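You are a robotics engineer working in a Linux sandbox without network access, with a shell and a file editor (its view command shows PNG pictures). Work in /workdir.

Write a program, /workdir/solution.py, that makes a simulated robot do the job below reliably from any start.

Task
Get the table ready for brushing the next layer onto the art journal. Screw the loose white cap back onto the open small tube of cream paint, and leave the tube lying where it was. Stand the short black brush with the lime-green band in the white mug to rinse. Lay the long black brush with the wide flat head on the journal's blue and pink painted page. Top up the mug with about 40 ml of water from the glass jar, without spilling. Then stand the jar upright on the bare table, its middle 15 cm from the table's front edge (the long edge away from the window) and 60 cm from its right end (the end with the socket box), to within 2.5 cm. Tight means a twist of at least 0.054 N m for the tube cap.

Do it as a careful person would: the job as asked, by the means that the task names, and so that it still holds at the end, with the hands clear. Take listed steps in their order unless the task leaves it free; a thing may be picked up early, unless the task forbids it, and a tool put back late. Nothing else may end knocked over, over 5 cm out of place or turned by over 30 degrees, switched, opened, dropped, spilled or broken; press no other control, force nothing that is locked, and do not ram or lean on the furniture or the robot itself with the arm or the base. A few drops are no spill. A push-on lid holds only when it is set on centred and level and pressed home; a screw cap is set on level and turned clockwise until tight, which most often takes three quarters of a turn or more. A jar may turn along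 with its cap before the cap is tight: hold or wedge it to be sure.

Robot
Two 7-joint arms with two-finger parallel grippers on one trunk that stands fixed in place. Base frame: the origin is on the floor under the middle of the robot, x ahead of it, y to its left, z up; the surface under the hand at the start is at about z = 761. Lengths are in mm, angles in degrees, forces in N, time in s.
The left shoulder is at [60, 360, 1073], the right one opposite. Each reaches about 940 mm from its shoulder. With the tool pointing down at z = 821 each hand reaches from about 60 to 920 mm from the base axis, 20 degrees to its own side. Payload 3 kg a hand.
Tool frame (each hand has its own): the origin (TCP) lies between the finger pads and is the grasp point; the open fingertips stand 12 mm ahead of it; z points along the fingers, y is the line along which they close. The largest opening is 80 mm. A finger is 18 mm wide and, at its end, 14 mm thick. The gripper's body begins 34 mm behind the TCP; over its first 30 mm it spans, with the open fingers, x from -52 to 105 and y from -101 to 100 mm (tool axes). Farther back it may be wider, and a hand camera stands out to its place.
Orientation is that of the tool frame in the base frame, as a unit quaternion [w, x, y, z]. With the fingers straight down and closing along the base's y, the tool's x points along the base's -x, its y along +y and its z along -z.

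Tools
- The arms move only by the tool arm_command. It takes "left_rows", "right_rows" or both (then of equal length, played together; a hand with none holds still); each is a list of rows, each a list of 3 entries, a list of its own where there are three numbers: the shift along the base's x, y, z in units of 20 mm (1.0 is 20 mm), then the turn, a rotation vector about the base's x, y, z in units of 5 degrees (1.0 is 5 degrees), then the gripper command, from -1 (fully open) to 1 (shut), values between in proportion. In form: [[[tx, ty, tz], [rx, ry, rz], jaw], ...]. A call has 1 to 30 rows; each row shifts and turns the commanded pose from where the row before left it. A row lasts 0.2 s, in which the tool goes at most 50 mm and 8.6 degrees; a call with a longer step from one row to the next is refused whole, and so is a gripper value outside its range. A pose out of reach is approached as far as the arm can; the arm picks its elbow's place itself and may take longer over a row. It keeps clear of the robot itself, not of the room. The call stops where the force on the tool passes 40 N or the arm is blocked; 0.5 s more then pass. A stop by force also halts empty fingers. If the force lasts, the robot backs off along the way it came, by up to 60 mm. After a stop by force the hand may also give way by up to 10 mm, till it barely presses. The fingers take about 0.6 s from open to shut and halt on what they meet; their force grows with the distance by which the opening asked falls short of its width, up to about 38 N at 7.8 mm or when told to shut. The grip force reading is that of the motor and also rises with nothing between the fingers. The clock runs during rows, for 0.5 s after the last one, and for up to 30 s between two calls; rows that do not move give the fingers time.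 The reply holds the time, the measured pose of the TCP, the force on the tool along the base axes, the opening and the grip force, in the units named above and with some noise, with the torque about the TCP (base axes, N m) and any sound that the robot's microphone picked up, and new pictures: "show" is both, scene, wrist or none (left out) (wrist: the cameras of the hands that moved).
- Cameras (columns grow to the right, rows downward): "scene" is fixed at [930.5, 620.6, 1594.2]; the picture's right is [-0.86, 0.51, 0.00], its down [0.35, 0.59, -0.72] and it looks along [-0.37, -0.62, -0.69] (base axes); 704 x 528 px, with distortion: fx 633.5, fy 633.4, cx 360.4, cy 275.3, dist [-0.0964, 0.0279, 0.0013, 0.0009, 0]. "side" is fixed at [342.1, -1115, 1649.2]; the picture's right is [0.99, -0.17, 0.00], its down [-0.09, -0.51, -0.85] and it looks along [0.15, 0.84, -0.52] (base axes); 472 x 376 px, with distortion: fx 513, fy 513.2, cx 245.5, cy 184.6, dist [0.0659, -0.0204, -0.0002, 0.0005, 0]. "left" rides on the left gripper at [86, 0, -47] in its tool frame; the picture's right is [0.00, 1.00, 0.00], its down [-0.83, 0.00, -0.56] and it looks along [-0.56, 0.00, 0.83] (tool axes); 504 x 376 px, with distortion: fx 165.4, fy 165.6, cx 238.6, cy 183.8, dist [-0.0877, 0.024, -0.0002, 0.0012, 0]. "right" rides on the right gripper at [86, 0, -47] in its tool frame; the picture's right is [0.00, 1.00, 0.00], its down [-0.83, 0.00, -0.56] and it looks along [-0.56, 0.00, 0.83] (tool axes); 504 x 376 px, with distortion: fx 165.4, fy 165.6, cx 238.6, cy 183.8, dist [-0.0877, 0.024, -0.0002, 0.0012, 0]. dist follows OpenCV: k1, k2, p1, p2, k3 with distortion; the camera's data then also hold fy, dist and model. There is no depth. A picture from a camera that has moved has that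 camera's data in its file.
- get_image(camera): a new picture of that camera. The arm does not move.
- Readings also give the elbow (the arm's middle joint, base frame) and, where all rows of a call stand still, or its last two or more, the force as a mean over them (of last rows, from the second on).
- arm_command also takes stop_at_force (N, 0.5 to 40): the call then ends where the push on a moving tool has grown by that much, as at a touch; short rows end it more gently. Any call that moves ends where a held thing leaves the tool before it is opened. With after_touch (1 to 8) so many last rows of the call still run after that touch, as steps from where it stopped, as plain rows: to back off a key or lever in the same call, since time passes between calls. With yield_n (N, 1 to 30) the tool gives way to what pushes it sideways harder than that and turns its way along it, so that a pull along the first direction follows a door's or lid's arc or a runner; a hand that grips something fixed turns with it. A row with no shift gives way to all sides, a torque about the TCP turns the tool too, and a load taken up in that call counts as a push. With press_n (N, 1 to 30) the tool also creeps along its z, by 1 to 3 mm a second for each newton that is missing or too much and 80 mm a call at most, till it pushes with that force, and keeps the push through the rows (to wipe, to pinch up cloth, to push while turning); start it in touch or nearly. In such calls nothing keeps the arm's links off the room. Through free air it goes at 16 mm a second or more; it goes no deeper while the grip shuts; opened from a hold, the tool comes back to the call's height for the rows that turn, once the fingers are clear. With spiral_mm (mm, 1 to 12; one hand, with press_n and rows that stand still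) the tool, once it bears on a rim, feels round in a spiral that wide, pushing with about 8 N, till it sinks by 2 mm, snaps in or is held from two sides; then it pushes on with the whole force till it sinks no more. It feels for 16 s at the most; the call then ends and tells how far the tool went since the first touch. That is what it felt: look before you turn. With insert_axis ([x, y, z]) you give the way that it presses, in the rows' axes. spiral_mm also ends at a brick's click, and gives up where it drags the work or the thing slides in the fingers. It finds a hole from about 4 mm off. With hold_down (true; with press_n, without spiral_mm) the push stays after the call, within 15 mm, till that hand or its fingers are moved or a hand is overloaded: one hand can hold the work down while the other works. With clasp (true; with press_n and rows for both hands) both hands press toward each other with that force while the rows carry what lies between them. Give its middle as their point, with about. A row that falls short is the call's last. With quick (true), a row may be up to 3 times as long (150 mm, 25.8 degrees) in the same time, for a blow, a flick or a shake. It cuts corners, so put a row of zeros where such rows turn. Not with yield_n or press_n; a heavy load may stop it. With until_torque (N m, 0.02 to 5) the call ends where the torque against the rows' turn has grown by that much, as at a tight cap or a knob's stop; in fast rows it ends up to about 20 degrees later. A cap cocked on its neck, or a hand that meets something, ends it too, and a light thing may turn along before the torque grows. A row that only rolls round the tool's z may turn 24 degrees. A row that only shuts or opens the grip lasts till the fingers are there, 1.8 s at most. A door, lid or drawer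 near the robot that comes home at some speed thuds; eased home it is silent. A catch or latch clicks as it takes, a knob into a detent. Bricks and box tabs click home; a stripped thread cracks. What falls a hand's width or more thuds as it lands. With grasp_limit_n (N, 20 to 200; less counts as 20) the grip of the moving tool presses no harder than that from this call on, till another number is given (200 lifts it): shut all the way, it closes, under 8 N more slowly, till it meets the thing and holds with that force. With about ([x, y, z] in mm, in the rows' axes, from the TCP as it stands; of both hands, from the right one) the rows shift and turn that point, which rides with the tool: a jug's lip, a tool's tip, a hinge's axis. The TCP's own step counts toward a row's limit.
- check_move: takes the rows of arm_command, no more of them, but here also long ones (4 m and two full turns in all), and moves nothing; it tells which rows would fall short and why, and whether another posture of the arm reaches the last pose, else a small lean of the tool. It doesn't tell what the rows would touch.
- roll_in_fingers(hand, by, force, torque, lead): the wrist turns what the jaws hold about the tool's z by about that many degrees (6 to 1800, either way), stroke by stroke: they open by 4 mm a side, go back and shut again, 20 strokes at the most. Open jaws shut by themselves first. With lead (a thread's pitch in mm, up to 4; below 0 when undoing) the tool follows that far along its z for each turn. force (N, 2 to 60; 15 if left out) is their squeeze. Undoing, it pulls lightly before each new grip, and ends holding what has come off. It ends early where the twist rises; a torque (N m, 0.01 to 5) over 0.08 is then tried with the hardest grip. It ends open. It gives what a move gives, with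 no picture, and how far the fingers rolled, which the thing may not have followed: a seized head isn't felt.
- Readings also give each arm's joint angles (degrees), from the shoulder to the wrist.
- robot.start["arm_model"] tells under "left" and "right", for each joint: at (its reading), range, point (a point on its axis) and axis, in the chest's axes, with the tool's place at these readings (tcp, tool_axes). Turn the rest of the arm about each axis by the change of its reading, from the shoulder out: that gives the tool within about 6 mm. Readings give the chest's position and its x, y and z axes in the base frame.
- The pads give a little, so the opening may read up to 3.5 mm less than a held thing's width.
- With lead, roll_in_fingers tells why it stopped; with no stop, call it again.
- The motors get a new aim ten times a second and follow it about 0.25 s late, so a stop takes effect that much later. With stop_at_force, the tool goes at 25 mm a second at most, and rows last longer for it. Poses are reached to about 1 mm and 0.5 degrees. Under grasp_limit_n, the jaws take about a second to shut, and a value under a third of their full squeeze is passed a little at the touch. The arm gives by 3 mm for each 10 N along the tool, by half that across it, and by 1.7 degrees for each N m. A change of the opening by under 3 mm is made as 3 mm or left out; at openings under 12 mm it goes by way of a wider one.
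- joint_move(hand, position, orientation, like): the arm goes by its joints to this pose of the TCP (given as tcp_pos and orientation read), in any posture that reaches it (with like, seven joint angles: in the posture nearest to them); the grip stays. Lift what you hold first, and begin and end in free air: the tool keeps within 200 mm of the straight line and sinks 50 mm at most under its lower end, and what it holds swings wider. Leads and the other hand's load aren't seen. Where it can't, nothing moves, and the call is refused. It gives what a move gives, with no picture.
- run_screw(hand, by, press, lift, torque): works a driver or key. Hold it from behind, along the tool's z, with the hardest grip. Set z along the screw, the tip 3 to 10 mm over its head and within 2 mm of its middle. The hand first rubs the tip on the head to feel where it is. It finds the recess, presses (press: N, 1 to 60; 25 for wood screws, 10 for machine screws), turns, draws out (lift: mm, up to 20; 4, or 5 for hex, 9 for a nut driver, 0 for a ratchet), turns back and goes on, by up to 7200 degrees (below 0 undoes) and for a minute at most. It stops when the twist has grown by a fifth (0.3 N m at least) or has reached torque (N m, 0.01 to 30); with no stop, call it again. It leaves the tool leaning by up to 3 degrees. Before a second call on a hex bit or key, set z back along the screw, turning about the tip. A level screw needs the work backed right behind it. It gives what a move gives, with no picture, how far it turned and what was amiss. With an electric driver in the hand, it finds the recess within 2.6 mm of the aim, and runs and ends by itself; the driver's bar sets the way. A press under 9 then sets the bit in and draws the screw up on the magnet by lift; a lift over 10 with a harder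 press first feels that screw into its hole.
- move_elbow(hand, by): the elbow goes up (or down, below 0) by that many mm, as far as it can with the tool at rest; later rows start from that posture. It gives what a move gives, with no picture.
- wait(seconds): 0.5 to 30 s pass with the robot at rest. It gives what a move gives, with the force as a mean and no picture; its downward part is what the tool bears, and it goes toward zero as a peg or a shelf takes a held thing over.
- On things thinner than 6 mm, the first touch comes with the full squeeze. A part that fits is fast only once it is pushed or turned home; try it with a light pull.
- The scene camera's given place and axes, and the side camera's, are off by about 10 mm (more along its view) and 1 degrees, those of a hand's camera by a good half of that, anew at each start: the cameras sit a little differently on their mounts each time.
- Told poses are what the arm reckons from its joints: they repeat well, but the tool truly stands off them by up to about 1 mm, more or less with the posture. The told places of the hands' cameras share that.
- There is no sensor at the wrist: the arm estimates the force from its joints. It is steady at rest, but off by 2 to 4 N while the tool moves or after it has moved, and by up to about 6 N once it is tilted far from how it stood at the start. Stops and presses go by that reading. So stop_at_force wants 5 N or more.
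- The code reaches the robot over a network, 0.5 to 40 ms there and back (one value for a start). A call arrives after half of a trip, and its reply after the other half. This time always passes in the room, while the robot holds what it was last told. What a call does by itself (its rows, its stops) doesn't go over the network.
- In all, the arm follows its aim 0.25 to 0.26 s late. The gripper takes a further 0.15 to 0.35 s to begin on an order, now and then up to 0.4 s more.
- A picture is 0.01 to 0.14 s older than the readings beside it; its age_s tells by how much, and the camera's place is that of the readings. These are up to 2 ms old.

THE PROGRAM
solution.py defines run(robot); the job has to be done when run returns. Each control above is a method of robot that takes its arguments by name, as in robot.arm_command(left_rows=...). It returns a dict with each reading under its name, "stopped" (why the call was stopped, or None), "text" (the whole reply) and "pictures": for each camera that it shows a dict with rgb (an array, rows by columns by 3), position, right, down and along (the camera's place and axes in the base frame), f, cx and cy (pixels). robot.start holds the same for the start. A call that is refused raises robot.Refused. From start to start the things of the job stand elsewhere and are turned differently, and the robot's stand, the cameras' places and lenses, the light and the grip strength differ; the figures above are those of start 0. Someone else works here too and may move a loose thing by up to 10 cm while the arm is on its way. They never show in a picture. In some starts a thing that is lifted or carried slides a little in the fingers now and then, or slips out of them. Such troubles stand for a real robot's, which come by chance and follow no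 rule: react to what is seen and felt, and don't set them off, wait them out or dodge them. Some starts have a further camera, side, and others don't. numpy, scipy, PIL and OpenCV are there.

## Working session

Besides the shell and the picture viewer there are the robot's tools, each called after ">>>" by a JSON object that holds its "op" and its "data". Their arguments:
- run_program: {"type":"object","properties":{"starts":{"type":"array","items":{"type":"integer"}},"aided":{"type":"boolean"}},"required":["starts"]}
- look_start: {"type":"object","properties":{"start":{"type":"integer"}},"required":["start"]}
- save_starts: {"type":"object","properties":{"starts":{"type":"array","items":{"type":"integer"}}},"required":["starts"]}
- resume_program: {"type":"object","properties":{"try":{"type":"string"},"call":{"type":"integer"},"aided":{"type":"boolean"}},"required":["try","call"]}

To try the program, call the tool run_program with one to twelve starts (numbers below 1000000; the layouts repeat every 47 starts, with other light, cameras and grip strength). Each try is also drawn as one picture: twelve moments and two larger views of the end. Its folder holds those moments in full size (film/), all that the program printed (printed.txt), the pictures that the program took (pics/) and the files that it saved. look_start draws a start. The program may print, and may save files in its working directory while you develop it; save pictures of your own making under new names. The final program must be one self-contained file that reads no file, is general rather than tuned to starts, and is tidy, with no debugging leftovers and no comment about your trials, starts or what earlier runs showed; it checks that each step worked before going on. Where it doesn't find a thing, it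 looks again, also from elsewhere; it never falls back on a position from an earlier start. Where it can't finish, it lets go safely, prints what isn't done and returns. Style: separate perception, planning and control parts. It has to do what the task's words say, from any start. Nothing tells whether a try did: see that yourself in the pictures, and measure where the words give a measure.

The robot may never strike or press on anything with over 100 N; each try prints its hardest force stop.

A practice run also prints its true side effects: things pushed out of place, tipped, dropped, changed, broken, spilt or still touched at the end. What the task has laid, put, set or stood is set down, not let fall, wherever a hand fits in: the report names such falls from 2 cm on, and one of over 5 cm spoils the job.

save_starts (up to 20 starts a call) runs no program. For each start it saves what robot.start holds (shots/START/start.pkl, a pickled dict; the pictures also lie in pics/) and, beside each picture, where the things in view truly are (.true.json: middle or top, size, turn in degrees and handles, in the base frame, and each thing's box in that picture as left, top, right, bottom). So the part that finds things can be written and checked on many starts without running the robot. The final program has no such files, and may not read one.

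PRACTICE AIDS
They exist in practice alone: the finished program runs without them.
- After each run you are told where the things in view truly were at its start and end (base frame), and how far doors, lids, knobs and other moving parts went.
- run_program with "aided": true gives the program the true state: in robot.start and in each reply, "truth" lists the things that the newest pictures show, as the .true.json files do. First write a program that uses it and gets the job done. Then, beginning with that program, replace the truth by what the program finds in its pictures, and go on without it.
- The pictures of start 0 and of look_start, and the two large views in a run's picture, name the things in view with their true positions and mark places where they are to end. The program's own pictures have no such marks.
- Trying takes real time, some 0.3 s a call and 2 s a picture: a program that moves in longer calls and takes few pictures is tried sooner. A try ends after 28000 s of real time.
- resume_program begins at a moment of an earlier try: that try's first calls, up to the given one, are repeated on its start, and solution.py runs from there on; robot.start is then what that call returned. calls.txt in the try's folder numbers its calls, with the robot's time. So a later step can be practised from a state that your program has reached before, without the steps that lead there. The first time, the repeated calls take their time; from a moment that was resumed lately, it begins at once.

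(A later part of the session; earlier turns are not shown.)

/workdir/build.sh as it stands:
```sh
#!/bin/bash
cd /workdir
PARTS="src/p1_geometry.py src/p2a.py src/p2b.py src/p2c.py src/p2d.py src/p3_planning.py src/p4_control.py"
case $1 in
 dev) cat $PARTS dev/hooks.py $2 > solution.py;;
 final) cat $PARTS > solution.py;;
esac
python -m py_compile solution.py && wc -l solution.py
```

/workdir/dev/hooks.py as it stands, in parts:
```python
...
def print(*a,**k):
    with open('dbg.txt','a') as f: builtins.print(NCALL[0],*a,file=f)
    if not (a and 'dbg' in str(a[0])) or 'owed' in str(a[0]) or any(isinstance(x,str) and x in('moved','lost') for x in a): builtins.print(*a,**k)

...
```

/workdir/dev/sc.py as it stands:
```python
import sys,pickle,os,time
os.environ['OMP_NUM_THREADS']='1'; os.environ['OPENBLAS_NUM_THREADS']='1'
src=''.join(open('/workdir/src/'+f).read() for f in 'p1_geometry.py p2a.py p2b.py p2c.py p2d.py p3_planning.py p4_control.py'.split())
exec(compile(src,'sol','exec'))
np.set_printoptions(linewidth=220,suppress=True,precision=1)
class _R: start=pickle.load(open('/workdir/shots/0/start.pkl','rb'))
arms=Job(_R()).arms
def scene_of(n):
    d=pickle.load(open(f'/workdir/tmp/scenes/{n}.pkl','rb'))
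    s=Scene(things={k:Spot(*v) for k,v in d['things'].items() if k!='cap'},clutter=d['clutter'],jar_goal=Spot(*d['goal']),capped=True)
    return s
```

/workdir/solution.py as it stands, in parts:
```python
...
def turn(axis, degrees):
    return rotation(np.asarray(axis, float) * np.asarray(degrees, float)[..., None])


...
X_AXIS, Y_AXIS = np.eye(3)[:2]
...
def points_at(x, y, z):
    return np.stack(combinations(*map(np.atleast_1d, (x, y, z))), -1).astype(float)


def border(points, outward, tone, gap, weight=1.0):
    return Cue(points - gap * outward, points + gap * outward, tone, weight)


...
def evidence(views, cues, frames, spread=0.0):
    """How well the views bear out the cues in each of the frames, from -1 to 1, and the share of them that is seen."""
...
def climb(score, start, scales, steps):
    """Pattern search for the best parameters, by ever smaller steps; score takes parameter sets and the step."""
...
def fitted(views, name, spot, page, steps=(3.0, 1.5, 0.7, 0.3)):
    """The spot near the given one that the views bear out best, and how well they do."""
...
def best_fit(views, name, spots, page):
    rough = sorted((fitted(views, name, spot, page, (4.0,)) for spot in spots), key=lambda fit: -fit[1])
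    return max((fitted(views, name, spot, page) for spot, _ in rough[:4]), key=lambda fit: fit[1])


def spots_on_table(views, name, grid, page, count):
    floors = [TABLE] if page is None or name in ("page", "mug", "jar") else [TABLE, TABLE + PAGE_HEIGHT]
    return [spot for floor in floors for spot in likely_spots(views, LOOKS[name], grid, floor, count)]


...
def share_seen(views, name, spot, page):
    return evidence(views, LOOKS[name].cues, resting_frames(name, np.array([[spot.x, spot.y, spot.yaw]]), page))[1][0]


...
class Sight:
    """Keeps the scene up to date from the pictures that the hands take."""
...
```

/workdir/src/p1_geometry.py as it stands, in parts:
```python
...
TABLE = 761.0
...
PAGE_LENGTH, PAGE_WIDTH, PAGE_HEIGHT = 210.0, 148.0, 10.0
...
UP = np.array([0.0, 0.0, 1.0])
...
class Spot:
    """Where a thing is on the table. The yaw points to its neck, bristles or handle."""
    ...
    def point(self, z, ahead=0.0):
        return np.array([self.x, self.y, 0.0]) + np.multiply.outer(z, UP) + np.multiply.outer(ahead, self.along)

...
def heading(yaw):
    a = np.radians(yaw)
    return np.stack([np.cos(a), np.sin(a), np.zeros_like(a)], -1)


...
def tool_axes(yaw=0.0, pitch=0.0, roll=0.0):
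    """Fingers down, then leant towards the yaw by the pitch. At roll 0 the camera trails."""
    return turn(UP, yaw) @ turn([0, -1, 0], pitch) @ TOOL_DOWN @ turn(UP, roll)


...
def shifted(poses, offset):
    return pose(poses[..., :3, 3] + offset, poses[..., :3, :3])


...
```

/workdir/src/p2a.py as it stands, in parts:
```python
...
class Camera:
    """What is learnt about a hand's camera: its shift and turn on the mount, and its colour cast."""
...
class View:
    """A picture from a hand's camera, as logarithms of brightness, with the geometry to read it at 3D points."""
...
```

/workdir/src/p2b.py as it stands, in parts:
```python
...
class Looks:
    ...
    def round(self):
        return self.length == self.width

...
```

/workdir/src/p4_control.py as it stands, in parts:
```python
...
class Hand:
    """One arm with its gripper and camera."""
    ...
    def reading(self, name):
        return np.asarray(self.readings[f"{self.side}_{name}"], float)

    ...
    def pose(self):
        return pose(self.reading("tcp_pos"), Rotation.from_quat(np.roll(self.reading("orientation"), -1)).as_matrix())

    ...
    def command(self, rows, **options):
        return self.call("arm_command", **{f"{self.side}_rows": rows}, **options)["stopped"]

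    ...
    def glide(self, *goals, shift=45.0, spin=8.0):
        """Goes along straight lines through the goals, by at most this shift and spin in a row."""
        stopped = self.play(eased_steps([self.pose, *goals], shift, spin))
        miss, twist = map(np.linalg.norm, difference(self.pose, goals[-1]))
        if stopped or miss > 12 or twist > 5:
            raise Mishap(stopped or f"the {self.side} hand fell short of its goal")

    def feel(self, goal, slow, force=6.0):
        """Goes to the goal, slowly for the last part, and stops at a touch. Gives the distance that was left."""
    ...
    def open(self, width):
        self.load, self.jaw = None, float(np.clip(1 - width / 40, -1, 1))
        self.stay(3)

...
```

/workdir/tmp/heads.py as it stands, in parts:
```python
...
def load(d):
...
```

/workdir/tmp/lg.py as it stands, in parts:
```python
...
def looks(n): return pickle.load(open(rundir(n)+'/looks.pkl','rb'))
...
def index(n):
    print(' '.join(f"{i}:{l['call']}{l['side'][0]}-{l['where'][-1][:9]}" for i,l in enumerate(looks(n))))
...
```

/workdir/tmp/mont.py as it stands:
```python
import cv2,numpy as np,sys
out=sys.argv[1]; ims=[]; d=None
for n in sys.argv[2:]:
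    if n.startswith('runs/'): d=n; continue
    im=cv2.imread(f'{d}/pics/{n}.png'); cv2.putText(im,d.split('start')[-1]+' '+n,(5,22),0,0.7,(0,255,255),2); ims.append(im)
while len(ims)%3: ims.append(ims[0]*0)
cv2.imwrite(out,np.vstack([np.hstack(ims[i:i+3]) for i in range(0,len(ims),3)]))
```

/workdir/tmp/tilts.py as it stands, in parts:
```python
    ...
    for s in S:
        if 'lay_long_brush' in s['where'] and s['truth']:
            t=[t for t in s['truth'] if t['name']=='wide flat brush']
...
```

>>> {"op": "resume_program", "data": {"try": "059_start159", "call": 187, "aided": true}}

```text
start 159: the program ran to its end; ended at 398 s after 19 calls; force stops 0; side effects: wide brush doesn't lie flat; picture: runs/061_start159/film.png
truly, at the start (base frame, mm): small cream paint tube middle [480.0, 80.0, 772.0], turned -90.0 degrees; lime-banded brush middle [662.0, -235.0, 766.0], turned -10.0 degrees; rinsing mug middle [883.0, -95.0, 810.0], turned -100.0 degrees; wide flat brush middle [876.0, -301.0, 767.0], turned -170.0 degrees; art journal middle [717.0, 22.0, 766.0], turned -89.0 degrees; water jar middle [867.0, -190.0, 825.0], turned -112.0 degrees; table front top [395.0, 0.0, 760.0], turned -90.0 degrees; pink grid ruler middle [574.0, 129.0, 762.0], turned -91.0 degrees; clip lever middle [720.0, 101.0, 777.0], turned to -1.5 degrees (shut -31.0, open 30.0); ribbon offcut middle [623.0, 271.0, 762.0], its own corners [[605.0, 288.0, 762.0], [628.0, 250.0, 762.0], [641.0, 255.0, 762.0], [618.0, 293.0, 762.0]], 100% lying open; large pink paint tube middle [732.0, 187.0, 774.0], turned -82.0 degrees; bulldog clip middle [719.0, 110.0, 769.0], turned -89.0 degrees; large peach paint tube middle [736.0, 240.0, 774.0], turned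 -90.0 degrees; tube cap middle [793.0, 158.0, 779.0], turned 100.0 degrees; painted page middle [717.0, 23.0, 771.0], turned to -0.0 degrees (shut 0.0, open 180.0); nozzle cap middle [824.0, 201.0, 783.0], turned -82.0 degrees
truly, at the end (base frame, mm): small cream paint tube middle [480.0, 79.0, 772.0], turned -90.0 degrees; lime-banded brush middle [867.0, -70.0, 843.0], turned -92.0 degrees; rinsing mug middle [883.0, -95.0, 810.0], turned -100.0 degrees; wide flat brush middle [707.0, 17.0, 777.0], turned 28.0 degrees; art journal middle [717.0, 23.0, 766.0], turned -88.0 degrees; water jar middle [867.0, -190.0, 825.0], turned -112.0 degrees; table front top [395.0, 0.0, 760.0], turned -90.0 degrees; wide flat brush bristles middle [809.0, 71.0, 777.0], turned to 0.0 degrees (shut -45.0, open 45.0); clip lever middle [719.0, 102.0, 777.0], turned to -1.5 degrees (shut -31.0, open 30.0); tube cap middle [793.0, 158.0, 779.0], turned 100.0 degrees; painted page middle [717.0, 24.0, 771.0], turned to -0.0 degrees (shut 0.0, open 180.0); bulldog clip middle [719.0, 111.0, 769.0], turned -88.0 degrees; plastic scraper card middle [868.0, 42.0, 761.0], turned -83.0 degrees; small red paint tube middle [858.0, 170.0, 770.0], turned 100.0 degrees; nozzle cap middle [824.0, 201.0, 783.0], turned -82.0 degrees; large pink paint tube middle [732.0, 187.0, 774.0], turned -82.0 degrees
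truly, parts that move: clip lever turns from -31 (shut) to 30 (open) degrees: -1.5 at the start, -1.5 to -1.2 on the way, -1.5 at the end; painted page turns from 0 (shut) to 180 (open) degrees: -0 at the start, -0 to -0 on the way, -0 at the end; cream paint dab slides from 0 (shut) to 1 (open) mm: -0 at the start, -0 to -0 on the way, -0 at the end; peach paint dab slides from 0 (shut) to 1 (open) mm: -0 at the start, -0 to -0 on the way, -0 at the end; pink paint dab slides from 0 (shut) to 1 (open) mm: -0 at the start, -0 to -0 on the way, -0 at the end; red paint dab slides from 0 (shut) to 1 (open) mm: -0 at the start, -0 to -0 on the way, -0 at the end; lime-banded brush bristles turns from -45 (shut) to 45 (open) degrees: 0.1 at the start, -0.4 to 0.1 on the way, -0.4 at the end; heat tool switch slides from 0 (shut) to 12 (open) mm: 0 at the start, 0 to 0 on the way, 0 at the end
first [([707.0, 18.0, 777.0], 28.0, 22)] [794.4  63.4 902.1] [ 0.6 -0.3 -0.3]
[[-2.800e-01 -9.600e-01 -0.000e+00  7.944e+02]
 [-9.600e-01  2.800e-01 -0.000e+00  6.340e+01]
 [ 0.000e+00  0.000e+00 -1.000e+00  9.021e+02]
 [ 0.000e+00  0.000e+00  0.000e+00  1.000e+00]]
near [([707.0, 18.0, 777.0], 28.0, 22)] [794.2  63.6 812.8] [0.3 0.3 0.9]
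down 8.3 [([707.0, 17.0, 777.0], 28.0, 22)] [793.9  63.5 794.4] [0.8 0.9 1.6]
up6 [([707.0, 17.0, 777.0], 28.0, 22)] [793.9  63.7 800.2] [ 1.9  0.3 -0.3]
above [([707.0, 17.0, 777.0], 28.0, 22)] [794.5  63.5 902.4] [0.1 0.3 1.6]
near [([707.0, 17.0, 777.0], 28.0, 22)] [794.7  63.7 811.9] [-0.4  0.6  0.3]
down 8.2 [([707.0, 17.0, 777.0], 28.0, 22)] [794.9  63.7 794.3] [0.3 0.9 1. ]
up6 [([707.0, 17.0, 777.0], 28.0, 22)] [794.9  63.7 800.4] [-0.5  1.4  0.8]
above [([707.0, 17.0, 777.0], 28.0, 22)] [794.5  63.7 901.4] [ 0.   0.3 -0.3]
```

```bash
cd /workdir && cat > tmp/tilts2.py <<'E'
import pickle,glob,sys,numpy as np,collections
C=collections.Counter()
for d in sys.argv[1:]:
    try: S=pickle.load(open(d+'/looks.pkl','rb'))
    except Exception as e: continue
    seq=[t['tilt'] for s in S if s.get('truth') for t in s['truth'] if t['name']=='wide flat brush']
    seq2=[t['tilt'] for s in S if s.get('truth') for t in s['truth'] if t['name']=='small cream paint tube']
    if seq and max(seq)>50: print(d,[k for i,k in enumerate(seq) if i==0 or k!=seq[i-1]])
    pr=open(d+'/printed.txt').read()
    if 'long brush slipped' in pr or 'tube slipped' in pr:
        T=[(t['centre'],t['yaw'],t['tilt']) for s in S if s.get('truth') and 'survey' in s['where'] for t in s['truth'] if t['name']=='small cream paint tube']
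        fin=[(t['yaw'],t['tilt']) for s in S if s.get('truth') for t in s['truth'] if t['name']=='small cream paint tube'][-1:]
        print('   ',d,'brush slips',pr.count('long brush slipped'),'tube slips',pr.count('tube slipped'),[k for i,k in enumerate(T) if i==0 or k!=T[i-1]] if 'tube slipped' in pr else '',fin)
E
python tmp/tilts2.py runs/0[2-5]* 2>&1 | cut -c1-330 | tail -70
```

```text
    runs/022_start16 brush slips 1 tube slips 0  [(91.0, 83)]
    runs/023_start56 brush slips 0 tube slips 1 [([480.0, 130.0, 772.0], -90.0, 82), ([461.0, 121.0, 772.0], -8.0, 83)] [(-90.0, 83)]
    runs/023_start66 brush slips 0 tube slips 2 [([430.0, 180.0, 772.0], -90.0, 82), ([423.0, 186.0, 772.0], -84.0, 83), ([415.0, 186.0, 772.0], -85.0, 83)] [(-91.0, 83)]
    runs/030_start5 brush slips 0 tube slips 1 [([430.0, 180.0, 772.0], -90.0, 82), ([403.0, 185.0, 772.0], 37.0, 83)] [(37.0, 83)]
    runs/031_start10 brush slips 0 tube slips 1 [([480.0, 130.0, 772.0], -90.0, 82), ([457.0, 128.0, 772.0], -89.0, 83)] [(-90.0, 82)]
    runs/031_start13 brush slips 0 tube slips 1 [([480.0, 180.0, 772.0], -90.0, 82), ([434.0, -19.0, 772.0], -45.0, 83), ([474.0, 178.0, 772.0], 89.0, 83)] [(89.0, 83)]
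    runs/031_start15 brush slips 0 tube slips 2 [([430.0, 180.0, 772.0], -90.0, 82), ([411.0, 142.0, 772.0], -160.0, 83), ([409.0, 142.0, 772.0], -160.0, 83)] [(-89.0, 81)]
    runs/031_start16 brush slips 0 tube slips 1 [([430.0, 280.0, 772.0], -90.0, 82), ([401.0, 169.0, 772.0], -158.0, 83)] [(-90.0, 82)]
    runs/031_start5 brush slips 0 tube slips 3 [([430.0, 180.0, 772.0], -90.0, 82), ([457.0, 170.0, 772.0], 38.0, 81), ([441.0, 176.0, 772.0], 21.0, 83), ([436.0, 195.0, 772.0], 25.0, 83), ([430.0, 180.0, 772.0], 90.0, 80)] [(90.0, 80)]
    runs/032_start11 brush slips 1 tube slips 0  [(-91.0, 83)]
    runs/032_start20 brush slips 1 tube slips 0  [(-90.0, 82)]
    runs/032_start21 brush slips 0 tube slips 2 [([430.0, 180.0, 772.0], -90.0, 82), ([426.0, 146.0, 772.0], -151.0, 83), ([395.0, 104.0, 772.0], 18.0, 83), ([431.0, 178.0, 772.0], 89.0, 82)] [(89.0, 82)]
    runs/032_start22 brush slips 1 tube slips 0  [(-90.0, 83)]
    runs/032_start23 brush slips 0 tube slips 1 [([430.0, 180.0, 772.0], -90.0, 82), ([396.0, 161.0, 772.0], -141.0, 83), ([433.0, 179.0, 772.0], -90.0, 82)] [(-90.0, 82)]
    runs/032_start24 brush slips 0 tube slips 1 [([480.0, 130.0, 772.0], -90.0, 82), ([420.0, 14.0, 772.0], 138.0, 83)] [(-91.0, 82)]
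    runs/033_start32 brush slips 0 tube slips 2 [([430.0, 180.0, 772.0], -90.0, 82), ([419.0, 185.0, 772.0], -90.0, 83), ([398.0, 182.0, 772.0], -87.0, 83), ([431.0, 179.0, 772.0], -90.0, 82)] [(-90.0, 82)]
    runs/033_start33 brush slips 0 tube slips 1 [([480.0, 130.0, 772.0], -90.0, 82), ([468.0, 130.0, 772.0], -130.0, 83)] [(-90.0, 82)]
    runs/033_start56 brush slips 0 tube slips 1 [([480.0, 130.0, 772.0], -90.0, 82), ([473.0, 134.0, 772.0], -91.0, 83), ([481.0, 130.0, 772.0], -91.0, 82)] [(-91.0, 82)]
    runs/033_start66 brush slips 1 tube slips 0  [(-90.0, 83)]
    runs/037_start72 brush slips 0 tube slips 2 [([430.0, 180.0, 772.0], -90.0, 82), ([418.0, 159.0, 772.0], -131.0, 83), ([417.0, 162.0, 772.0], -133.0, 83)] [(-90.0, 83)]
    runs/037_start75 brush slips 1 tube slips 0  [(-90.0, 82)]
    runs/037_start77 brush slips 1 tube slips 1 [([430.0, 380.0, 772.0], -90.0, 82), ([423.0, 376.0, 772.0], -93.0, 83), ([429.0, 379.0, 772.0], -91.0, 82)] [(-91.0, 82)]
    runs/037_start80 brush slips 1 tube slips 0  [(-90.0, 83)]
    runs/039_start96 brush slips 0 tube slips 2 [([430.0, 130.0, 772.0], -90.0, 82), ([402.0, 95.0, 772.0], 69.0, 83), ([432.0, 133.0, 772.0], -151.0, 83)] [(-90.0, 82)]
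    runs/040_start110 brush slips 0 tube slips 1 [([430.0, 280.0, 772.0], -90.0, 82), ([427.0, 275.0, 772.0], -91.0, 83), ([427.0, 278.0, 772.0], -91.0, 83)] [(-91.0, 83)]
    runs/043_start121 brush slips 0 tube slips 1 [([430.0, 180.0, 772.0], -90.0, 82), ([371.0, 104.0, 772.0], 45.0, 83)] [(90.0, 82)]
    runs/043_start126 brush slips 0 tube slips 1 [([430.0, 180.0, 772.0], -90.0, 82), ([427.0, 149.0, 772.0], -145.0, 83)] [(-91.0, 82)]
    runs/045_start145 brush slips 2 tube slips 1 [([430.0, 180.0, 772.0], -90.0, 82), ([426.0, 132.0, 772.0], -158.0, 83), ([431.0, 179.0, 772.0], -90.0, 82)] [(-90.0, 82)]
    runs/045_start147 brush slips 0 tube slips 1 [([480.0, 80.0, 772.0], -90.0, 82), ([464.0, 109.0, 772.0], -26.0, 83), ([476.0, 79.0, 772.0], 89.0, 83)] [(89.0, 83)]
    runs/054_start37 brush slips 0 tube slips 1 [([425.0, 179.0, 772.0], -90.0, 83), ([469.0, 73.0, 773.0], -7.0, 83), ([426.0, 177.0, 772.0], 89.0, 83)] [(89.0, 83)]
    runs/055_start37 brush slips 0 tube slips 1 [([416.0, 134.0, 772.0], -161.0, 83), ([402.0, 162.0, 772.0], -158.0, 83)] [(-161.0, 83)]
    runs/057_start128 brush slips 1 tube slips 0  [(-90.0, 83)]
    runs/057_start134 brush slips 1 tube slips 0  [(-90.0, 83)]
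    runs/057_start135 brush slips 1 tube slips 1 [([430.0, 180.0, 772.0], -90.0, 82), ([401.0, 167.0, 772.0], -140.0, 83), ([428.0, 180.0, 772.0], -90.0, 83)] [(-90.0, 83)]
    runs/058_start75 brush slips 0 tube slips 1 [([480.0, 80.0, 772.0], -90.0, 82), ([477.0, 79.0, 772.0], -90.0, 83), ([470.0, 78.0, 772.0], -90.0, 83)] [(-90.0, 83)]
```

```bash
cd /workdir && cat > dev/x_touch.py <<'E'

def run(robot):
    readings=dict(robot.start)
    readings.setdefault('arm_model',pickle.load(open('/workdir/shots/0/start.pkl','rb'))['arm_model'])
    h=Hand(robot,readings,'left'); h.jaw=1.0
    B={}
    def tilt(tag):
        r=robot.get_image(camera='left')
        t=[t for t in r['truth'] if t['name']=='wide flat brush']
        if t: B.update(t[0])
        builtins.print(tag,[(x['centre'],x['yaw'],x['tilt']) for x in t],np.round(h.pose[:3,3],1),h.reading('ft_force'))
    tilt('first'); above=h.pose
    def spot(): return Spot(*(np.array(B['centre'][:2])+8*heading(B['yaw'])[:2]),B['yaw'])
    def touch(back,force):
        f=pose(spot().point(TABLE+PAGE_HEIGHT+4+12,115-back),above[:3,:3])
        h.glide(shifted(f,UP*26)); 
        left=h.feel(f,slow=20,force=force); tilt(f'touch {back} {force} left {left:.1f}')
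        h.glide(shifted(f,UP*36),shift=10.); tilt('near')
    if B['tilt']<90:
        touch(25,8.0)
        if B['tilt']>5: touch(18,5.0)
        if B['tilt']>5: touch(18,8.0)
    else:
        for sign in (1,-1):
            s=spot(); across=heading(s.yaw+90)*sign
            f=pose(s.point(TABLE+PAGE_HEIGHT+8+12,-5)-9*across,tool_axes(s.yaw))
            h.glide(shifted(f,UP*26)); left=h.feel(f,slow=20,force=5.0); tilt(f'on handle {left:.1f}')
            for k in range(3):
                rows=[[(across*1.0/20).tolist(),[0,0,0],1.0]]*12
                builtins.print(h.command(rows,press_n=4)); tilt('rolled')
            h.glide(shifted(h.pose,UP*30),shift=5.); tilt('off')
            touch(25,8.0)
E
./build.sh dev dev/x_touch.py
```

```text
2553 solution.py
```

>>> {"op": "resume_program", "data": {"try": "059_start159", "call": 187, "aided": true}}

```text
start 159: the program ran to its end; ended at 386 s after 7 calls; force stops 0; side effects: none; picture: runs/062_start159/film.png
truly, at the start (base frame, mm): small cream paint tube middle [480.0, 80.0, 772.0], turned -90.0 degrees; lime-banded brush middle [662.0, -235.0, 766.0], turned -10.0 degrees; rinsing mug middle [883.0, -95.0, 810.0], turned -100.0 degrees; wide flat brush middle [876.0, -301.0, 767.0], turned -170.0 degrees; art journal middle [717.0, 22.0, 766.0], turned -89.0 degrees; water jar middle [867.0, -190.0, 825.0], turned -112.0 degrees; table front top [395.0, 0.0, 760.0], turned -90.0 degrees; pink grid ruler middle [574.0, 129.0, 762.0], turned -91.0 degrees; clip lever middle [720.0, 101.0, 777.0], turned to -1.5 degrees (shut -31.0, open 30.0); ribbon offcut middle [623.0, 271.0, 762.0], its own corners [[605.0, 288.0, 762.0], [628.0, 250.0, 762.0], [641.0, 255.0,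 762.0], [618.0, 293.0, 762.0]], 100% lying open; large pink paint tube middle [732.0, 187.0, 774.0], turned -82.0 degrees; bulldog clip middle [719.0, 110.0, 769.0], turned -89.0 degrees; large peach paint tube middle [736.0, 240.0, 774.0], turned -90.0 degrees; tube cap middle [793.0, 158.0, 779.0], turned 100.0 degrees; painted page middle [717.0, 23.0, 771.0], turned to -0.0 degrees (shut 0.0, open 180.0); nozzle cap middle [824.0, 201.0, 783.0], turned -82.0 degrees
truly, at the end (base frame, mm): small cream paint tube middle [480.0, 79.0, 772.0], turned -90.0 degrees; lime-banded brush middle [867.0, -70.0, 843.0], turned -92.0 degrees; rinsing mug middle [883.0, -95.0, 810.0], turned -100.0 degrees; wide flat brush middle [706.0, 18.0, 777.0], turned 26.0 degrees; art journal middle [717.0, 23.0, 766.0], turned -88.0 degrees; water jar middle [867.0, -190.0, 825.0], turned -112.0 degrees; table front top [395.0, 0.0, 760.0], turned -90.0 degrees; wide flat brush bristles middle [809.0, 70.0, 776.0], turned to 0.1 degrees (shut -45.0, open 45.0); clip lever middle [719.0, 102.0, 777.0], turned to -1.5 degrees (shut -31.0, open 30.0); plastic scraper card middle [868.0, 42.0, 761.0], turned -83.0 degrees; painted page middle [717.0, 24.0, 771.0], turned to -0.0 degrees (shut 0.0, open 180.0); bulldog clip middle [719.0, 111.0, 769.0], turned -88.0 degrees; tube cap middle [793.0, 158.0, 779.0], turned 100.0 degrees; small red paint tube middle [858.0, 170.0, 770.0], turned 100.0 degrees; large pink paint tube middle [732.0, 187.0, 774.0], turned -82.0 degrees; nozzle cap middle [824.0, 201.0, 783.0], turned -82.0 degrees
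truly, parts that move: clip lever turns from -31 (shut) to 30 (open) degrees: -1.5 at the start, -1.5 to -1.5 on the way, -1.5 at the end; painted page turns from 0 (shut) to 180 (open) degrees: -0 at the start, -0 to -0 on the way, -0 at the end; wide flat brush bristles turns from -45 (shut) to 45 (open) degrees: 0 at the start, -1.6 to 0.1 on the way, 0.1 at the end
first [([707.0, 18.0, 777.0], 28.0, 22)] [794.7  63.3 902.2] [ 0.6 -0.3 -0.3]
touch 25 8.0 left 5.1 [([707.0, 18.0, 782.0], 27.0, 4)] [793.4  64.  792.1] [-0.3 -0.6  1.8]
near [([706.0, 18.0, 777.0], 26.0, 1)] [793.1  64.5 823.3] [-1.2 -0.2  1.1]
```

>>> {"op": "resume_program", "data": {"try": "059_start160", "call": 252, "aided": true}}

```text
start 160: the program ran to its end; ended at 563 s after 37 calls; force stops 0; side effects: wide brush doesn't lie flat; picture: runs/063_start160/film.png
truly, at the start (base frame, mm): small cream paint tube middle [430.0, 180.0, 772.0], turned -90.0 degrees; lime-banded brush middle [774.0, -193.0, 766.0], turned 108.0 degrees; rinsing mug middle [843.0, 35.0, 810.0], turned 0.0 degrees; wide flat brush middle [560.0, -164.0, 767.0], turned 22.0 degrees; art journal middle [667.0, 122.0, 766.0], turned -89.0 degrees; water jar middle [918.0, -114.0, 825.0], turned -7.0 degrees; table front top [345.0, 100.0, 760.0], turned -90.0 degrees; clip lever middle [670.0, 201.0, 777.0], turned to -1.5 degrees (shut -31.0, open 30.0); large pink paint tube middle [682.0, 287.0, 774.0], turned -82.0 degrees; bulldog clip middle [669.0, 210.0, 769.0], turned -89.0 degrees; tube cap middle [743.0, 258.0, 779.0], turned 100.0 degrees; nozzle cap middle [774.0, 300.0, 783.0], turned -82.0 degrees; large peach paint tube middle [686.0, 340.0, 774.0], turned -90.0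 degrees; painted page middle [667.0, 122.0, 771.0], turned to -0.0 degrees (shut 0.0, open 180.0); nozzle cap middle [780.0, 340.0, 783.0], turned -90.0 degrees; pink grid ruler middle [524.0, 229.0, 762.0], turned -91.0 degrees
truly, at the end (base frame, mm): small cream paint tube middle [430.0, 177.0, 772.0], turned -90.0 degrees; lime-banded brush middle [832.0, 35.0, 843.0], turned -63.0 degrees; rinsing mug middle [843.0, 35.0, 810.0], turned 0.0 degrees; wide flat brush middle [673.0, 141.0, 776.0], turned -141.0 degrees; art journal middle [668.0, 122.0, 766.0], turned -89.0 degrees; water jar middle [918.0, -114.0, 825.0], turned -7.0 degrees; table front top [345.0, 100.0, 760.0], turned -90.0 degrees; wide flat brush bristles middle [584.0, 68.0, 777.0], turned to -0.1 degrees (shut -45.0, open 45.0); painted page middle [668.0, 123.0, 771.0], turned to -0.0 degrees (shut 0.0, open 180.0); tube cap middle [497.0, 177.0, 781.0], turned -32.0 degrees; clip lever middle [670.0, 201.0, 777.0], turned to -1.5 degrees (shut -31.0, open 30.0); bulldog clip middle [670.0, 210.0, 769.0], turned -89.0 degrees; cream paint dab middle [589.0, -63.0, 765.0], slid to -0.0 (shut 0.0, open 1.0); peach paint dab middle [614.0, -69.0, 765.0], slid to -0.0 (shut 0.0, open 1.0); paint palette middle [658.0, -57.0, 762.0], turned -92.0 degrees; pink paint dab middle [636.0, -72.0, 765.0], slid to -0.0 (shut 0.0, open 1.0)
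truly, parts that move: clip lever turns from -31 (shut) to 30 (open) degrees: -1.5 at the start, -1.5 to -1.5 on the way, -1.5 at the end; painted page turns from 0 (shut) to 180 (open) degrees: -0 at the start, -0 to -0 on the way, -0 at the end; wide flat brush bristles turns from -45 (shut) to 45 (open) degrees: -0.1 at the start, -0.1 to 1.9 on the way, -0.1 at the end; cream paint dab slides from 0 (shut) to 1 (open) mm: -0 at the start, -0 to -0 on the way, -0 at the end; peach paint dab slides from 0 (shut) to 1 (open) mm: -0 at the start, -0 to -0 on the way, -0 at the end; pink paint dab slides from 0 (shut) to 1 (open) mm: -0 at the start, -0 to -0 on the way, -0 at the end; red paint dab slides from 0 (shut) to 1 (open) mm: -0 at the start, -0 to -0 on the way, -0 at the end
first [([683.0, 124.0, 776.0], -153.0, 156)] [591.6  80.5 902.9] [2.  0.5 0. ]
on handle 3.4 [([684.0, 123.0, 776.0], -153.0, 150)] [676.5 130.3 794.4] [1.2 1.4 1.7]
None
rolled [([687.0, 118.0, 777.0], -154.0, 120)] [682.4 119.7 794.3] [ 2.9 -1.2  4.9]
None
rolled [([689.0, 114.0, 777.0], -155.0, 120)] [688.1 109.1 794.2] [ 2.9 -0.5  3.8]
None
rolled [([694.0, 105.0, 777.0], -155.0, 120)] [694.   98.5 794. ] [0.3 2.2 5.2]
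off [([693.0, 107.0, 776.0], -156.0, 154)] [693.9  97.8 823.9] [ 0.2 -0.7 -1.5]
touch 25 8.0 left 4.2 [([687.0, 119.0, 782.0], -145.0, 176)] [604.   67.  791.2] [1.8 1.1 1.7]
near [([689.0, 117.0, 776.0], -146.0, 149)] [603.7  67.4 822.5] [2.  0.4 1.9]
on handle 3.4 [([689.0, 117.0, 776.0], -146.0, 151)] [691.7 107.6 794.4] [ 1.2  0.3 -0.1]
None
rolled [([685.0, 122.0, 776.0], -148.0, 154)] [684.6 117.6 794.3] [ 2.  -2.4  2.6]
None
rolled [([680.0, 129.0, 776.0], -148.0, 155)] [677.  127.  794.3] [ 2.6 -2.3  5.2]
None
rolled [([676.0, 134.0, 776.0], -148.0, 155)] [670.1 136.2 794.3] [ 0.5 -2.8  3.9]
off [([676.0, 134.0, 776.0], -148.0, 151)] [669.6 136.6 823.4] [ 2.9  0.  -0.9]
touch 25 8.0 left 4.1 [([669.0, 144.0, 782.0], -138.0, 175)] [593.4  82.  791.1] [3.9 0.7 3. ]
near [([673.0, 141.0, 776.0], -141.0, 151)] [592.6  81.7 822.7] [-0.5 -0.6  0.5]
```

```bash
cd /workdir && cp tmp/solution_059.py solution.py && ls runs/06[0-3]*/pics | grep -v json | tr '\n' ' '; cat > tmp/roll.py <<'E'
import sys
sys.argv=sys.argv[:1]
exec(open('/workdir/tmp/heads.py').read().split("if __name__")[0])
RED=np.array([1.3,-1.3,0])
def head_roll(view, brush):
    def frames(stances):
        return pose(brush.point(TABLE + PAGE_HEIGHT + 6), turn(UP, brush.yaw)) @ pose(stances * [1, 1, 0], turn(X_AXIS, stances[:, 2]))
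    def cues(_eye, gap):
        return [border(points_at(100, np.linspace(-7, 7, 11), 2), -X_AXIS, RED, gap)]
    def score(stances, spread):
        return evidence([view], cues, frames(stances), spread)[0]
    stances = points_at(np.arange(-8, 8.1, 1), [-2,0,2], np.arange(-48, 48.1, 6))
    best=climb(score, stances[score(stances, 1.0).argmax()], [1, 0, 6], (0.5, 0.25, 0.12))
    return best, score(best[None],0.)[0]
def pics(d):
    P=[]
    for f in sorted(glob.glob(d+'/pics/*.json'),key=lambda f:int(os.path.basename(f).split('_')[0])):
        if f.endswith('true.json'): continue
        n,side=os.path.basename(f)[:-5].split('_')[:2]
        if side=='left' and int(n)>0: P.append((int(n),side,json.load(open(f)),f))
    return P
for base,ds in (('runs/059_start159',['runs/061_start159','runs/062_start159']),('runs/059_start160',['runs/060_start160','runs/063_start160'])):
    P,view,vs=load(base)
    page=best_fit(vs,'page',spots_on_table(vs,'page',Sight.WORK_AREA,None,8),None)[0]
    for d in ds:
        for p in pics(d):
            tf=p[3][:-5]+'.true.json'
            if not os.path.exists(tf): continue
            T=[t for t in json.load(open(tf)) if t['name']=='wide flat brush']
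            if not T: continue
            t=T[0]; v=view(p,0.); 
            if v.tool[2,3]<808: continue
            s0=Spot(*(np.array(t['centre'][:2])+8*heading(t['yaw'])[:2]),t['yaw'])
            s,sc=fitted([v],'long brush',s0,page)
            print(p[3][5:],'z',round(v.tool[2,3]),'tilt',t['tilt'],'fit',np.round([s.x-s0.x,s.y-s0.y,s.yaw-s0.yaw],1),round(sc,2),round(share_seen([v],'long brush',s,page),2),head_roll(v,s))
E
python tmp/roll.py
```

```text
runs/060_start160/pics: 289_left.png 290_left.png 292_left.png 295_left.png 297_left.png 300_left.png 302_left.png 305_left.png 307_left.png 309_left.png  runs/061_start159/pics: 219_left.png 220_left.png 222_left.png 225_left.png 227_left.png 229_left.png 232_left.png 235_left.png 237_left.png 239_left.png  runs/062_start159/pics: 220_left.png 221_left.png 225_left.png 227_left.png  runs/063_start160/pics: 290_left.png 291_left.png 295_left.png 297_left.png 299_left.png 301_left.png 303_left.png 307_left.png 309_left.png 314_left.png 316_left.png 318_left.png 320_left.png 322_left.png 326_left.png 328_left.png 
```

```bash
cd /workdir && ls runs/063_start160/pics runs/063_start160 | head -20; cat runs/063_start160/printed.txt | head -3; python - <<'E'
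import re
s=open('/workdir/tmp/roll.py').read()
a=s.index("for base,ds in")
s=s[:a]+'''
import re,ast
if __name__=='__main__':
 for base,ds in (('runs/059_start159',['runs/061_start159','runs/062_start159']),('runs/059_start160',['runs/060_start160','runs/063_start160'])):
    P,view,vs=load(base)
    page=best_fit(vs,'page',spots_on_table(vs,'page',Sight.WORK_AREA,None,8),None)[0]
    for d in ds:
        TT=[ast.literal_eval(m) for m in re.findall(r'\\[\\(\\[.*?\\)\\]',open(d+'/printed.txt').read())]
        for p,T in zip(pics(d)[1:],TT):
            c,yaw,tilt=T[0]; v=view(p,0.)
            if v.tool[2,3]<808: continue
            s0=Spot(*(np.array(c[:2])+8*heading(yaw)[:2]),yaw)
            s,sc=fitted([v],'long brush',s0,page)
            print(p[3][5:],'z',round(v.tool[2,3]),'tilt',tilt,'fit',np.round([s.x-s0.x,s.y-s0.y,s.yaw-s0.yaw],1),round(sc,2),round(share_seen([v],'long brush',s,page),2),head_roll(v,s))
'''
open('/workdir/tmp/roll.py','w').write(s)
E
python tmp/roll.py; python tmp/mont.py tmp/m.png runs/061_start159 222_left runs/062_start159 227_left runs/060_start160 292_left 302_left runs/063_start160 309_left 328_left
```

```text
runs/063_start160:
calls.txt
dbg.txt
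film
film.png
pics
printed.txt
solution.py

runs/063_start160/pics:
290_left.json
290_left.png
291_left.json
291_left.png
295_left.json
295_left.png
297_left.json
297_left.png
299_left.json
299_left.png
first [([683.0, 124.0, 776.0], -153.0, 156)] [591.6  80.5 902.9] [2.  0.5 0. ]
on handle 3.4 [([684.0, 123.0, 776.0], -153.0, 150)] [676.5 130.3 794.4] [1.2 1.4 1.7]
None
061_start159/pics/220_left.json z 902 tilt 22 fit [-0.1 -0.1 -0.3] 0.67 0.85 (array([-1. ,  0. , 21.7]), np.float64(0.5579345147439435))
061_start159/pics/222_left.json z 813 tilt 22 fit [-0.8  1.1 -0.5] 0.78 0.4 (array([-1.,  0., 18.]), np.float64(0.5559442064018746))
061_start159/pics/229_left.json z 903 tilt 22 fit [-0.8  0.7 -0.3] 0.67 0.85 (array([ 0.,  0., 24.]), np.float64(0.5598228676947473))
061_start159/pics/232_left.json z 812 tilt 22 fit [-0.8  1.5 -0.5] 0.76 0.38 (array([-0.9,  0. , 18.7]), np.float64(0.5423125298578078))
061_start159/pics/239_left.json z 902 tilt 22 fit [-0.6  0.5 -0.5] 0.66 0.83 (array([ 0.,  0., 24.]), np.float64(0.6016916198357501))
062_start159/pics/221_left.json z 902 tilt 22 fit [-0.5  0.  -0.5] 0.66 0.85 (array([-0.8,  0. , 18. ]), np.float64(0.573018859219728))
062_start159/pics/227_left.json z 823 tilt 1 fit [-0.8  1.2  0.2] 0.6 0.64 (array([-0.6, -2. , -1.6]), np.float64(0.46896685725347986))
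060_start160/pics/290_left.json z 903 tilt 156 fit [-0.8 -1.5 -0.2] 0.48 0.62 (array([ -0.2,   0. , -22.5]), np.float64(0.3911093858554308))
060_start160/pics/292_left.json z 813 tilt 156 fit [-4.5 -3.7  0.3] 0.39 0.27 (array([ -2.2,  -2. , -25.5]), np.float64(0.2556715749936311))
060_start160/pics/300_left.json z 903 tilt 151 fit [-1.2 -1.2 -0. ] 0.46 0.62 (array([  0.1,  -2. , -27. ]), np.float64(0.3813962552140691))
060_start160/pics/302_left.json z 813 tilt 151 fit [-4.5 -4.5  0.5] 0.37 0.27 (array([ -3.6,   0. , -32.3]), np.float64(0.24799513853213043))
060_start160/pics/309_left.json z 904 tilt 151 fit [-0.3 -0.3 -0.5] 0.45 0.62 (array([ -0.2,   0. , -24.8]), np.float64(0.39014347316464826))
063_start160/pics/291_left.json z 903 tilt 156 fit [-0.5 -1.2 -0.2] 0.48 0.62 (array([  0.1,   0. , -22.5]), np.float64(0.3905391164174176))
063_start160/pics/303_left.json z 824 tilt 154 fit [2.8 0.8 0.3] 0.68 0.4 (array([ -8.,  -2., -48.]), np.float64(0.0))
063_start160/pics/309_left.json z 823 tilt 149 fit [-1.9 -3.  -0.1] 0.44 0.41 (array([ -0.2,   0. , -28.5]), np.float64(0.25544035628578465))
063_start160/pics/322_left.json z 824 tilt 151 fit [4.8 1.8 0. ] 0.65 0.4 (array([ -8.,  -2., -48.]), np.float64(0.0))
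063_start160/pics/328_left.json z 823 tilt 151 fit [-2.3 -2.3  0.3] 0.48 0.41 (array([ -1.2,   0. , -27. ]), np.float64(0.27493013071370087))
```

View /workdir/tmp/m.png

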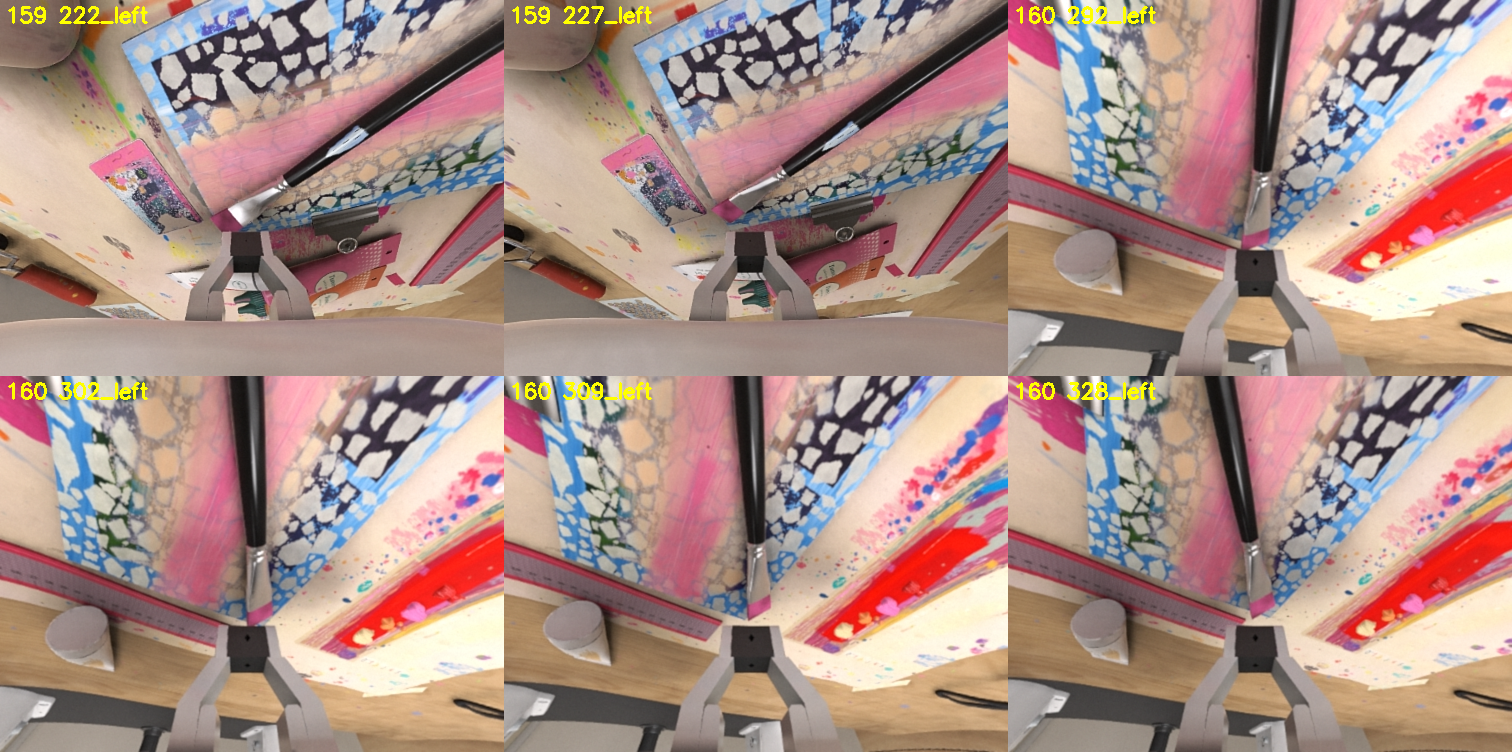

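```bash
cd /workdir && cat > tmp/roll2.py <<'E'
exec(open('/workdir/tmp/roll.py').read().split("import re,ast")[0])
for d in sorted(glob.glob('runs/037*')+glob.glob('runs/039*')+glob.glob('runs/04[0-8]*')+glob.glob('runs/05[0-8]*')):
    try: S=pickle.load(open(d+'/looks.pkl','rb'))
    except Exception: continue
    L=[i for i,s in enumerate(S) if s['where'][-1]=='lay_long_brush']
    if not L: continue
    out=[]
    for s in (S[L[-1]-1],S[L[-1]]):
        T=[t for t in s['truth'] or [] if t['name']=='wide flat brush']
        if not T: continue
        t=T[0]; v=View(Camera(),s['pic'],s['pose'],s['width'])
        s0=Spot(*(np.array(t['centre'][:2])+8*heading(t['yaw'])[:2]),t['yaw']); page=Spot(*s['things']['page'])
        sp,sc=fitted([v],'long brush',s0,page)
        b,q=head_roll(v,sp)
        out.append(f"t{t['tilt']}: {b[2]:.0f} dx {b[0]:.0f} q {q:.2f} s {sc:.2f}")
    print(d[5:].replace('start',''),' | '.join(out))
E
python tmp/roll2.py > tmp/roll2.txt; python - <<'E'
import re,numpy as np
A=[];B=[]
for l in open('/workdir/tmp/roll2.txt'):
    m=re.findall(r't(\d+): (\S+) dx (\S+) q (\S+) s (\S+)',l)
    if len(m)==2:
        a,b=[list(map(float,x)) for x in m]; A.append(a);B.append(b)
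        if abs(b[1])>7 or b[3]<0.3 or abs(abs(a[1])-a[0])>12: print(l,end='')
A=np.array(A);B=np.array(B); print(len(B),B.mean(0),B.std(0),np.abs(B[:,1]).max(),B[:,3].min(),B[:,4].min())
E
```

```text
037_70 t42: 29 dx 1 q 0.23 s 0.55 | t1: -11 dx -0 q 0.40 s 0.53
037_72 t42: 42 dx -1 q 0.42 s 0.57 | t1: -8 dx 2 q 0.41 s 0.51
037_75 t45: -39 dx -4 q 0.22 s 0.45 | t1: -8 dx -1 q 0.47 s 0.60
037_76 t42: 32 dx -4 q 0.23 s 0.49 | t1: -10 dx -5 q 0.46 s 0.57
037_77 t44: -39 dx 4 q 0.27 s 0.71 | t0: -8 dx -1 q 0.37 s 0.79
037_78 t1: -19 dx 1 q 0.42 s 0.64 | t1: -1 dx 0 q 0.49 s 0.64
037_79 t42: 39 dx -10 q 0.25 s 0.51 | t1: -9 dx 1 q 0.55 s 0.59
039_100 t1: -4 dx 2 q 0.36 s 0.67 | t1: -8 dx -2 q 0.44 s 0.58
039_101 t1: -26 dx 2 q 0.46 s 0.67 | t1: -4 dx 4 q 0.45 s 0.57
039_102 t0: 6 dx -3 q 0.35 s 0.71 | t1: -10 dx -0 q 0.39 s 0.55
039_110 t1: 0 dx -0 q 0.32 s 0.64 | t1: -15 dx -2 q 0.40 s 0.45
039_157 t1: -2 dx 0 q 0.35 s 0.67 | t1: -13 dx 1 q 0.44 s 0.60
039_171 t42: 38 dx 10 q 0.21 s 0.49 | t1: -10 dx 0 q 0.41 s 0.53
039_98 t42: 39 dx -2 q 0.25 s 0.43 | t1: -8 dx 2 q 0.39 s 0.52
040_103 t1: -7 dx -3 q 0.30 s 0.68 | t1: -10 dx -2 q 0.41 s 0.54
040_104 t42: 39 dx 4 q 0.22 s 0.55 | t1: -12 dx -1 q 0.45 s 0.60
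040_106 t42: 36 dx -5 q 0.26 s 0.50 | t1: -8 dx 1 q 0.44 s 0.58
040_110 t1: -2 dx -0 q 0.32 s 0.65 | t1: -14 dx -2 q 0.37 s 0.47
040_111 t1: 7 dx 5 q 0.52 s 0.62 | t1: -9 dx 1 q 0.46 s 0.60
043_121 t0: -8 dx 4 q 0.26 s 0.65 | t1: -10 dx 0 q 0.45 s 0.60
043_122 t42: 33 dx -4 q 0.22 s 0.56 | t1: -16 dx 2 q 0.40 s 0.52
043_123 t1: -1 dx -2 q 0.26 s 0.59 | t1: -14 dx 2 q 0.41 s 0.58
044_118 t1: -10 dx -3 q 0.40 s 0.82 | t1: -12 dx -0 q 0.39 s 0.55
044_71 t42: 38 dx 2 q 0.37 s 0.55 | t1: -10 dx -4 q 0.43 s 0.56
045_144 t1: 0 dx 1 q 0.27 s 0.71 | t1: -14 dx 0 q 0.40 s 0.56
045_147 t1: -6 dx -2 q 0.37 s 0.74 | t1: -12 dx 0 q 0.44 s 0.62
045_148 t1: -24 dx -1 q 0.50 s 0.65 | t1: 0 dx -1 q 0.49 s 0.60
045_149 t1: -0 dx -4 q 0.35 s 0.65 | t1: -14 dx -4 q 0.42 s 0.56
045_151 t42: 34 dx 6 q 0.22 s 0.55 | t1: -9 dx -0 q 0.44 s 0.62
045_153 t1: -1 dx -3 q 0.34 s 0.70 | t1: -15 dx -2 q 0.41 s 0.55
046_196 t1: -1 dx -1 q 0.31 s 0.68 | t1: -17 dx -2 q 0.38 s 0.52
048_36 t42: 40 dx 2 q 0.19 s 0.51 | t1: -8 dx 1 q 0.54 s 0.60
057_128 t42: 38 dx -4 q 0.26 s 0.61 | t1: -8 dx 1 q 0.49 s 0.60
057_131 t42: 27 dx -2 q 0.21 s 0.53 | t1: -13 dx -1 q 0.39 s 0.55
057_132 t1: 2 dx -2 q 0.32 s 0.75 | t1: -21 dx 2 q 0.37 s 0.53
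057_133 t42: 35 dx 3 q 0.26 s 0.53 | t1: -14 dx -0 q 0.42 s 0.57
057_134 t45: -42 dx 0 q 0.31 s 0.64 | t0: -16 dx 1 q 0.42 s 0.57
057_136 t0: 0 dx -3 q 0.29 s 0.71 | t1: -10 dx -1 q 0.43 s 0.60
057_138 t42: 33 dx 2 q 0.26 s 0.53 | t1: -9 dx 1 q 0.47 s 0.62
058_102 t42: 37 dx -5 q 0.28 s 0.57 | t1: -8 dx -2 q 0.40 s 0.54
058_104 t1: -2 dx 1 q 0.26 s 0.70 | t1: -8 dx -1 q 0.46 s 0.57
058_138 t42: 34 dx 4 q 0.27 s 0.55 | t1: -9 dx 0 q 0.47 s 0.59
058_40 t42: 36 dx -2 q 0.25 s 0.54 | t1: -8 dx -0 q 0.43 s 0.59
058_56 t1: -1 dx -4 q 0.35 s 0.73 | t1: -11 dx -1 q 0.46 s 0.62
058_75 t42: 32 dx -6 q 0.19 s 0.45 | t1: -8 dx -1 q 0.48 s 0.55
89 [ 0.96629213 -6.7752809  -0.53932584  0.4388764   0.58460674] [0.18047616 4.98932075 1.81786503 0.04131105 0.05605086] 21.0 0.34 0.45
```

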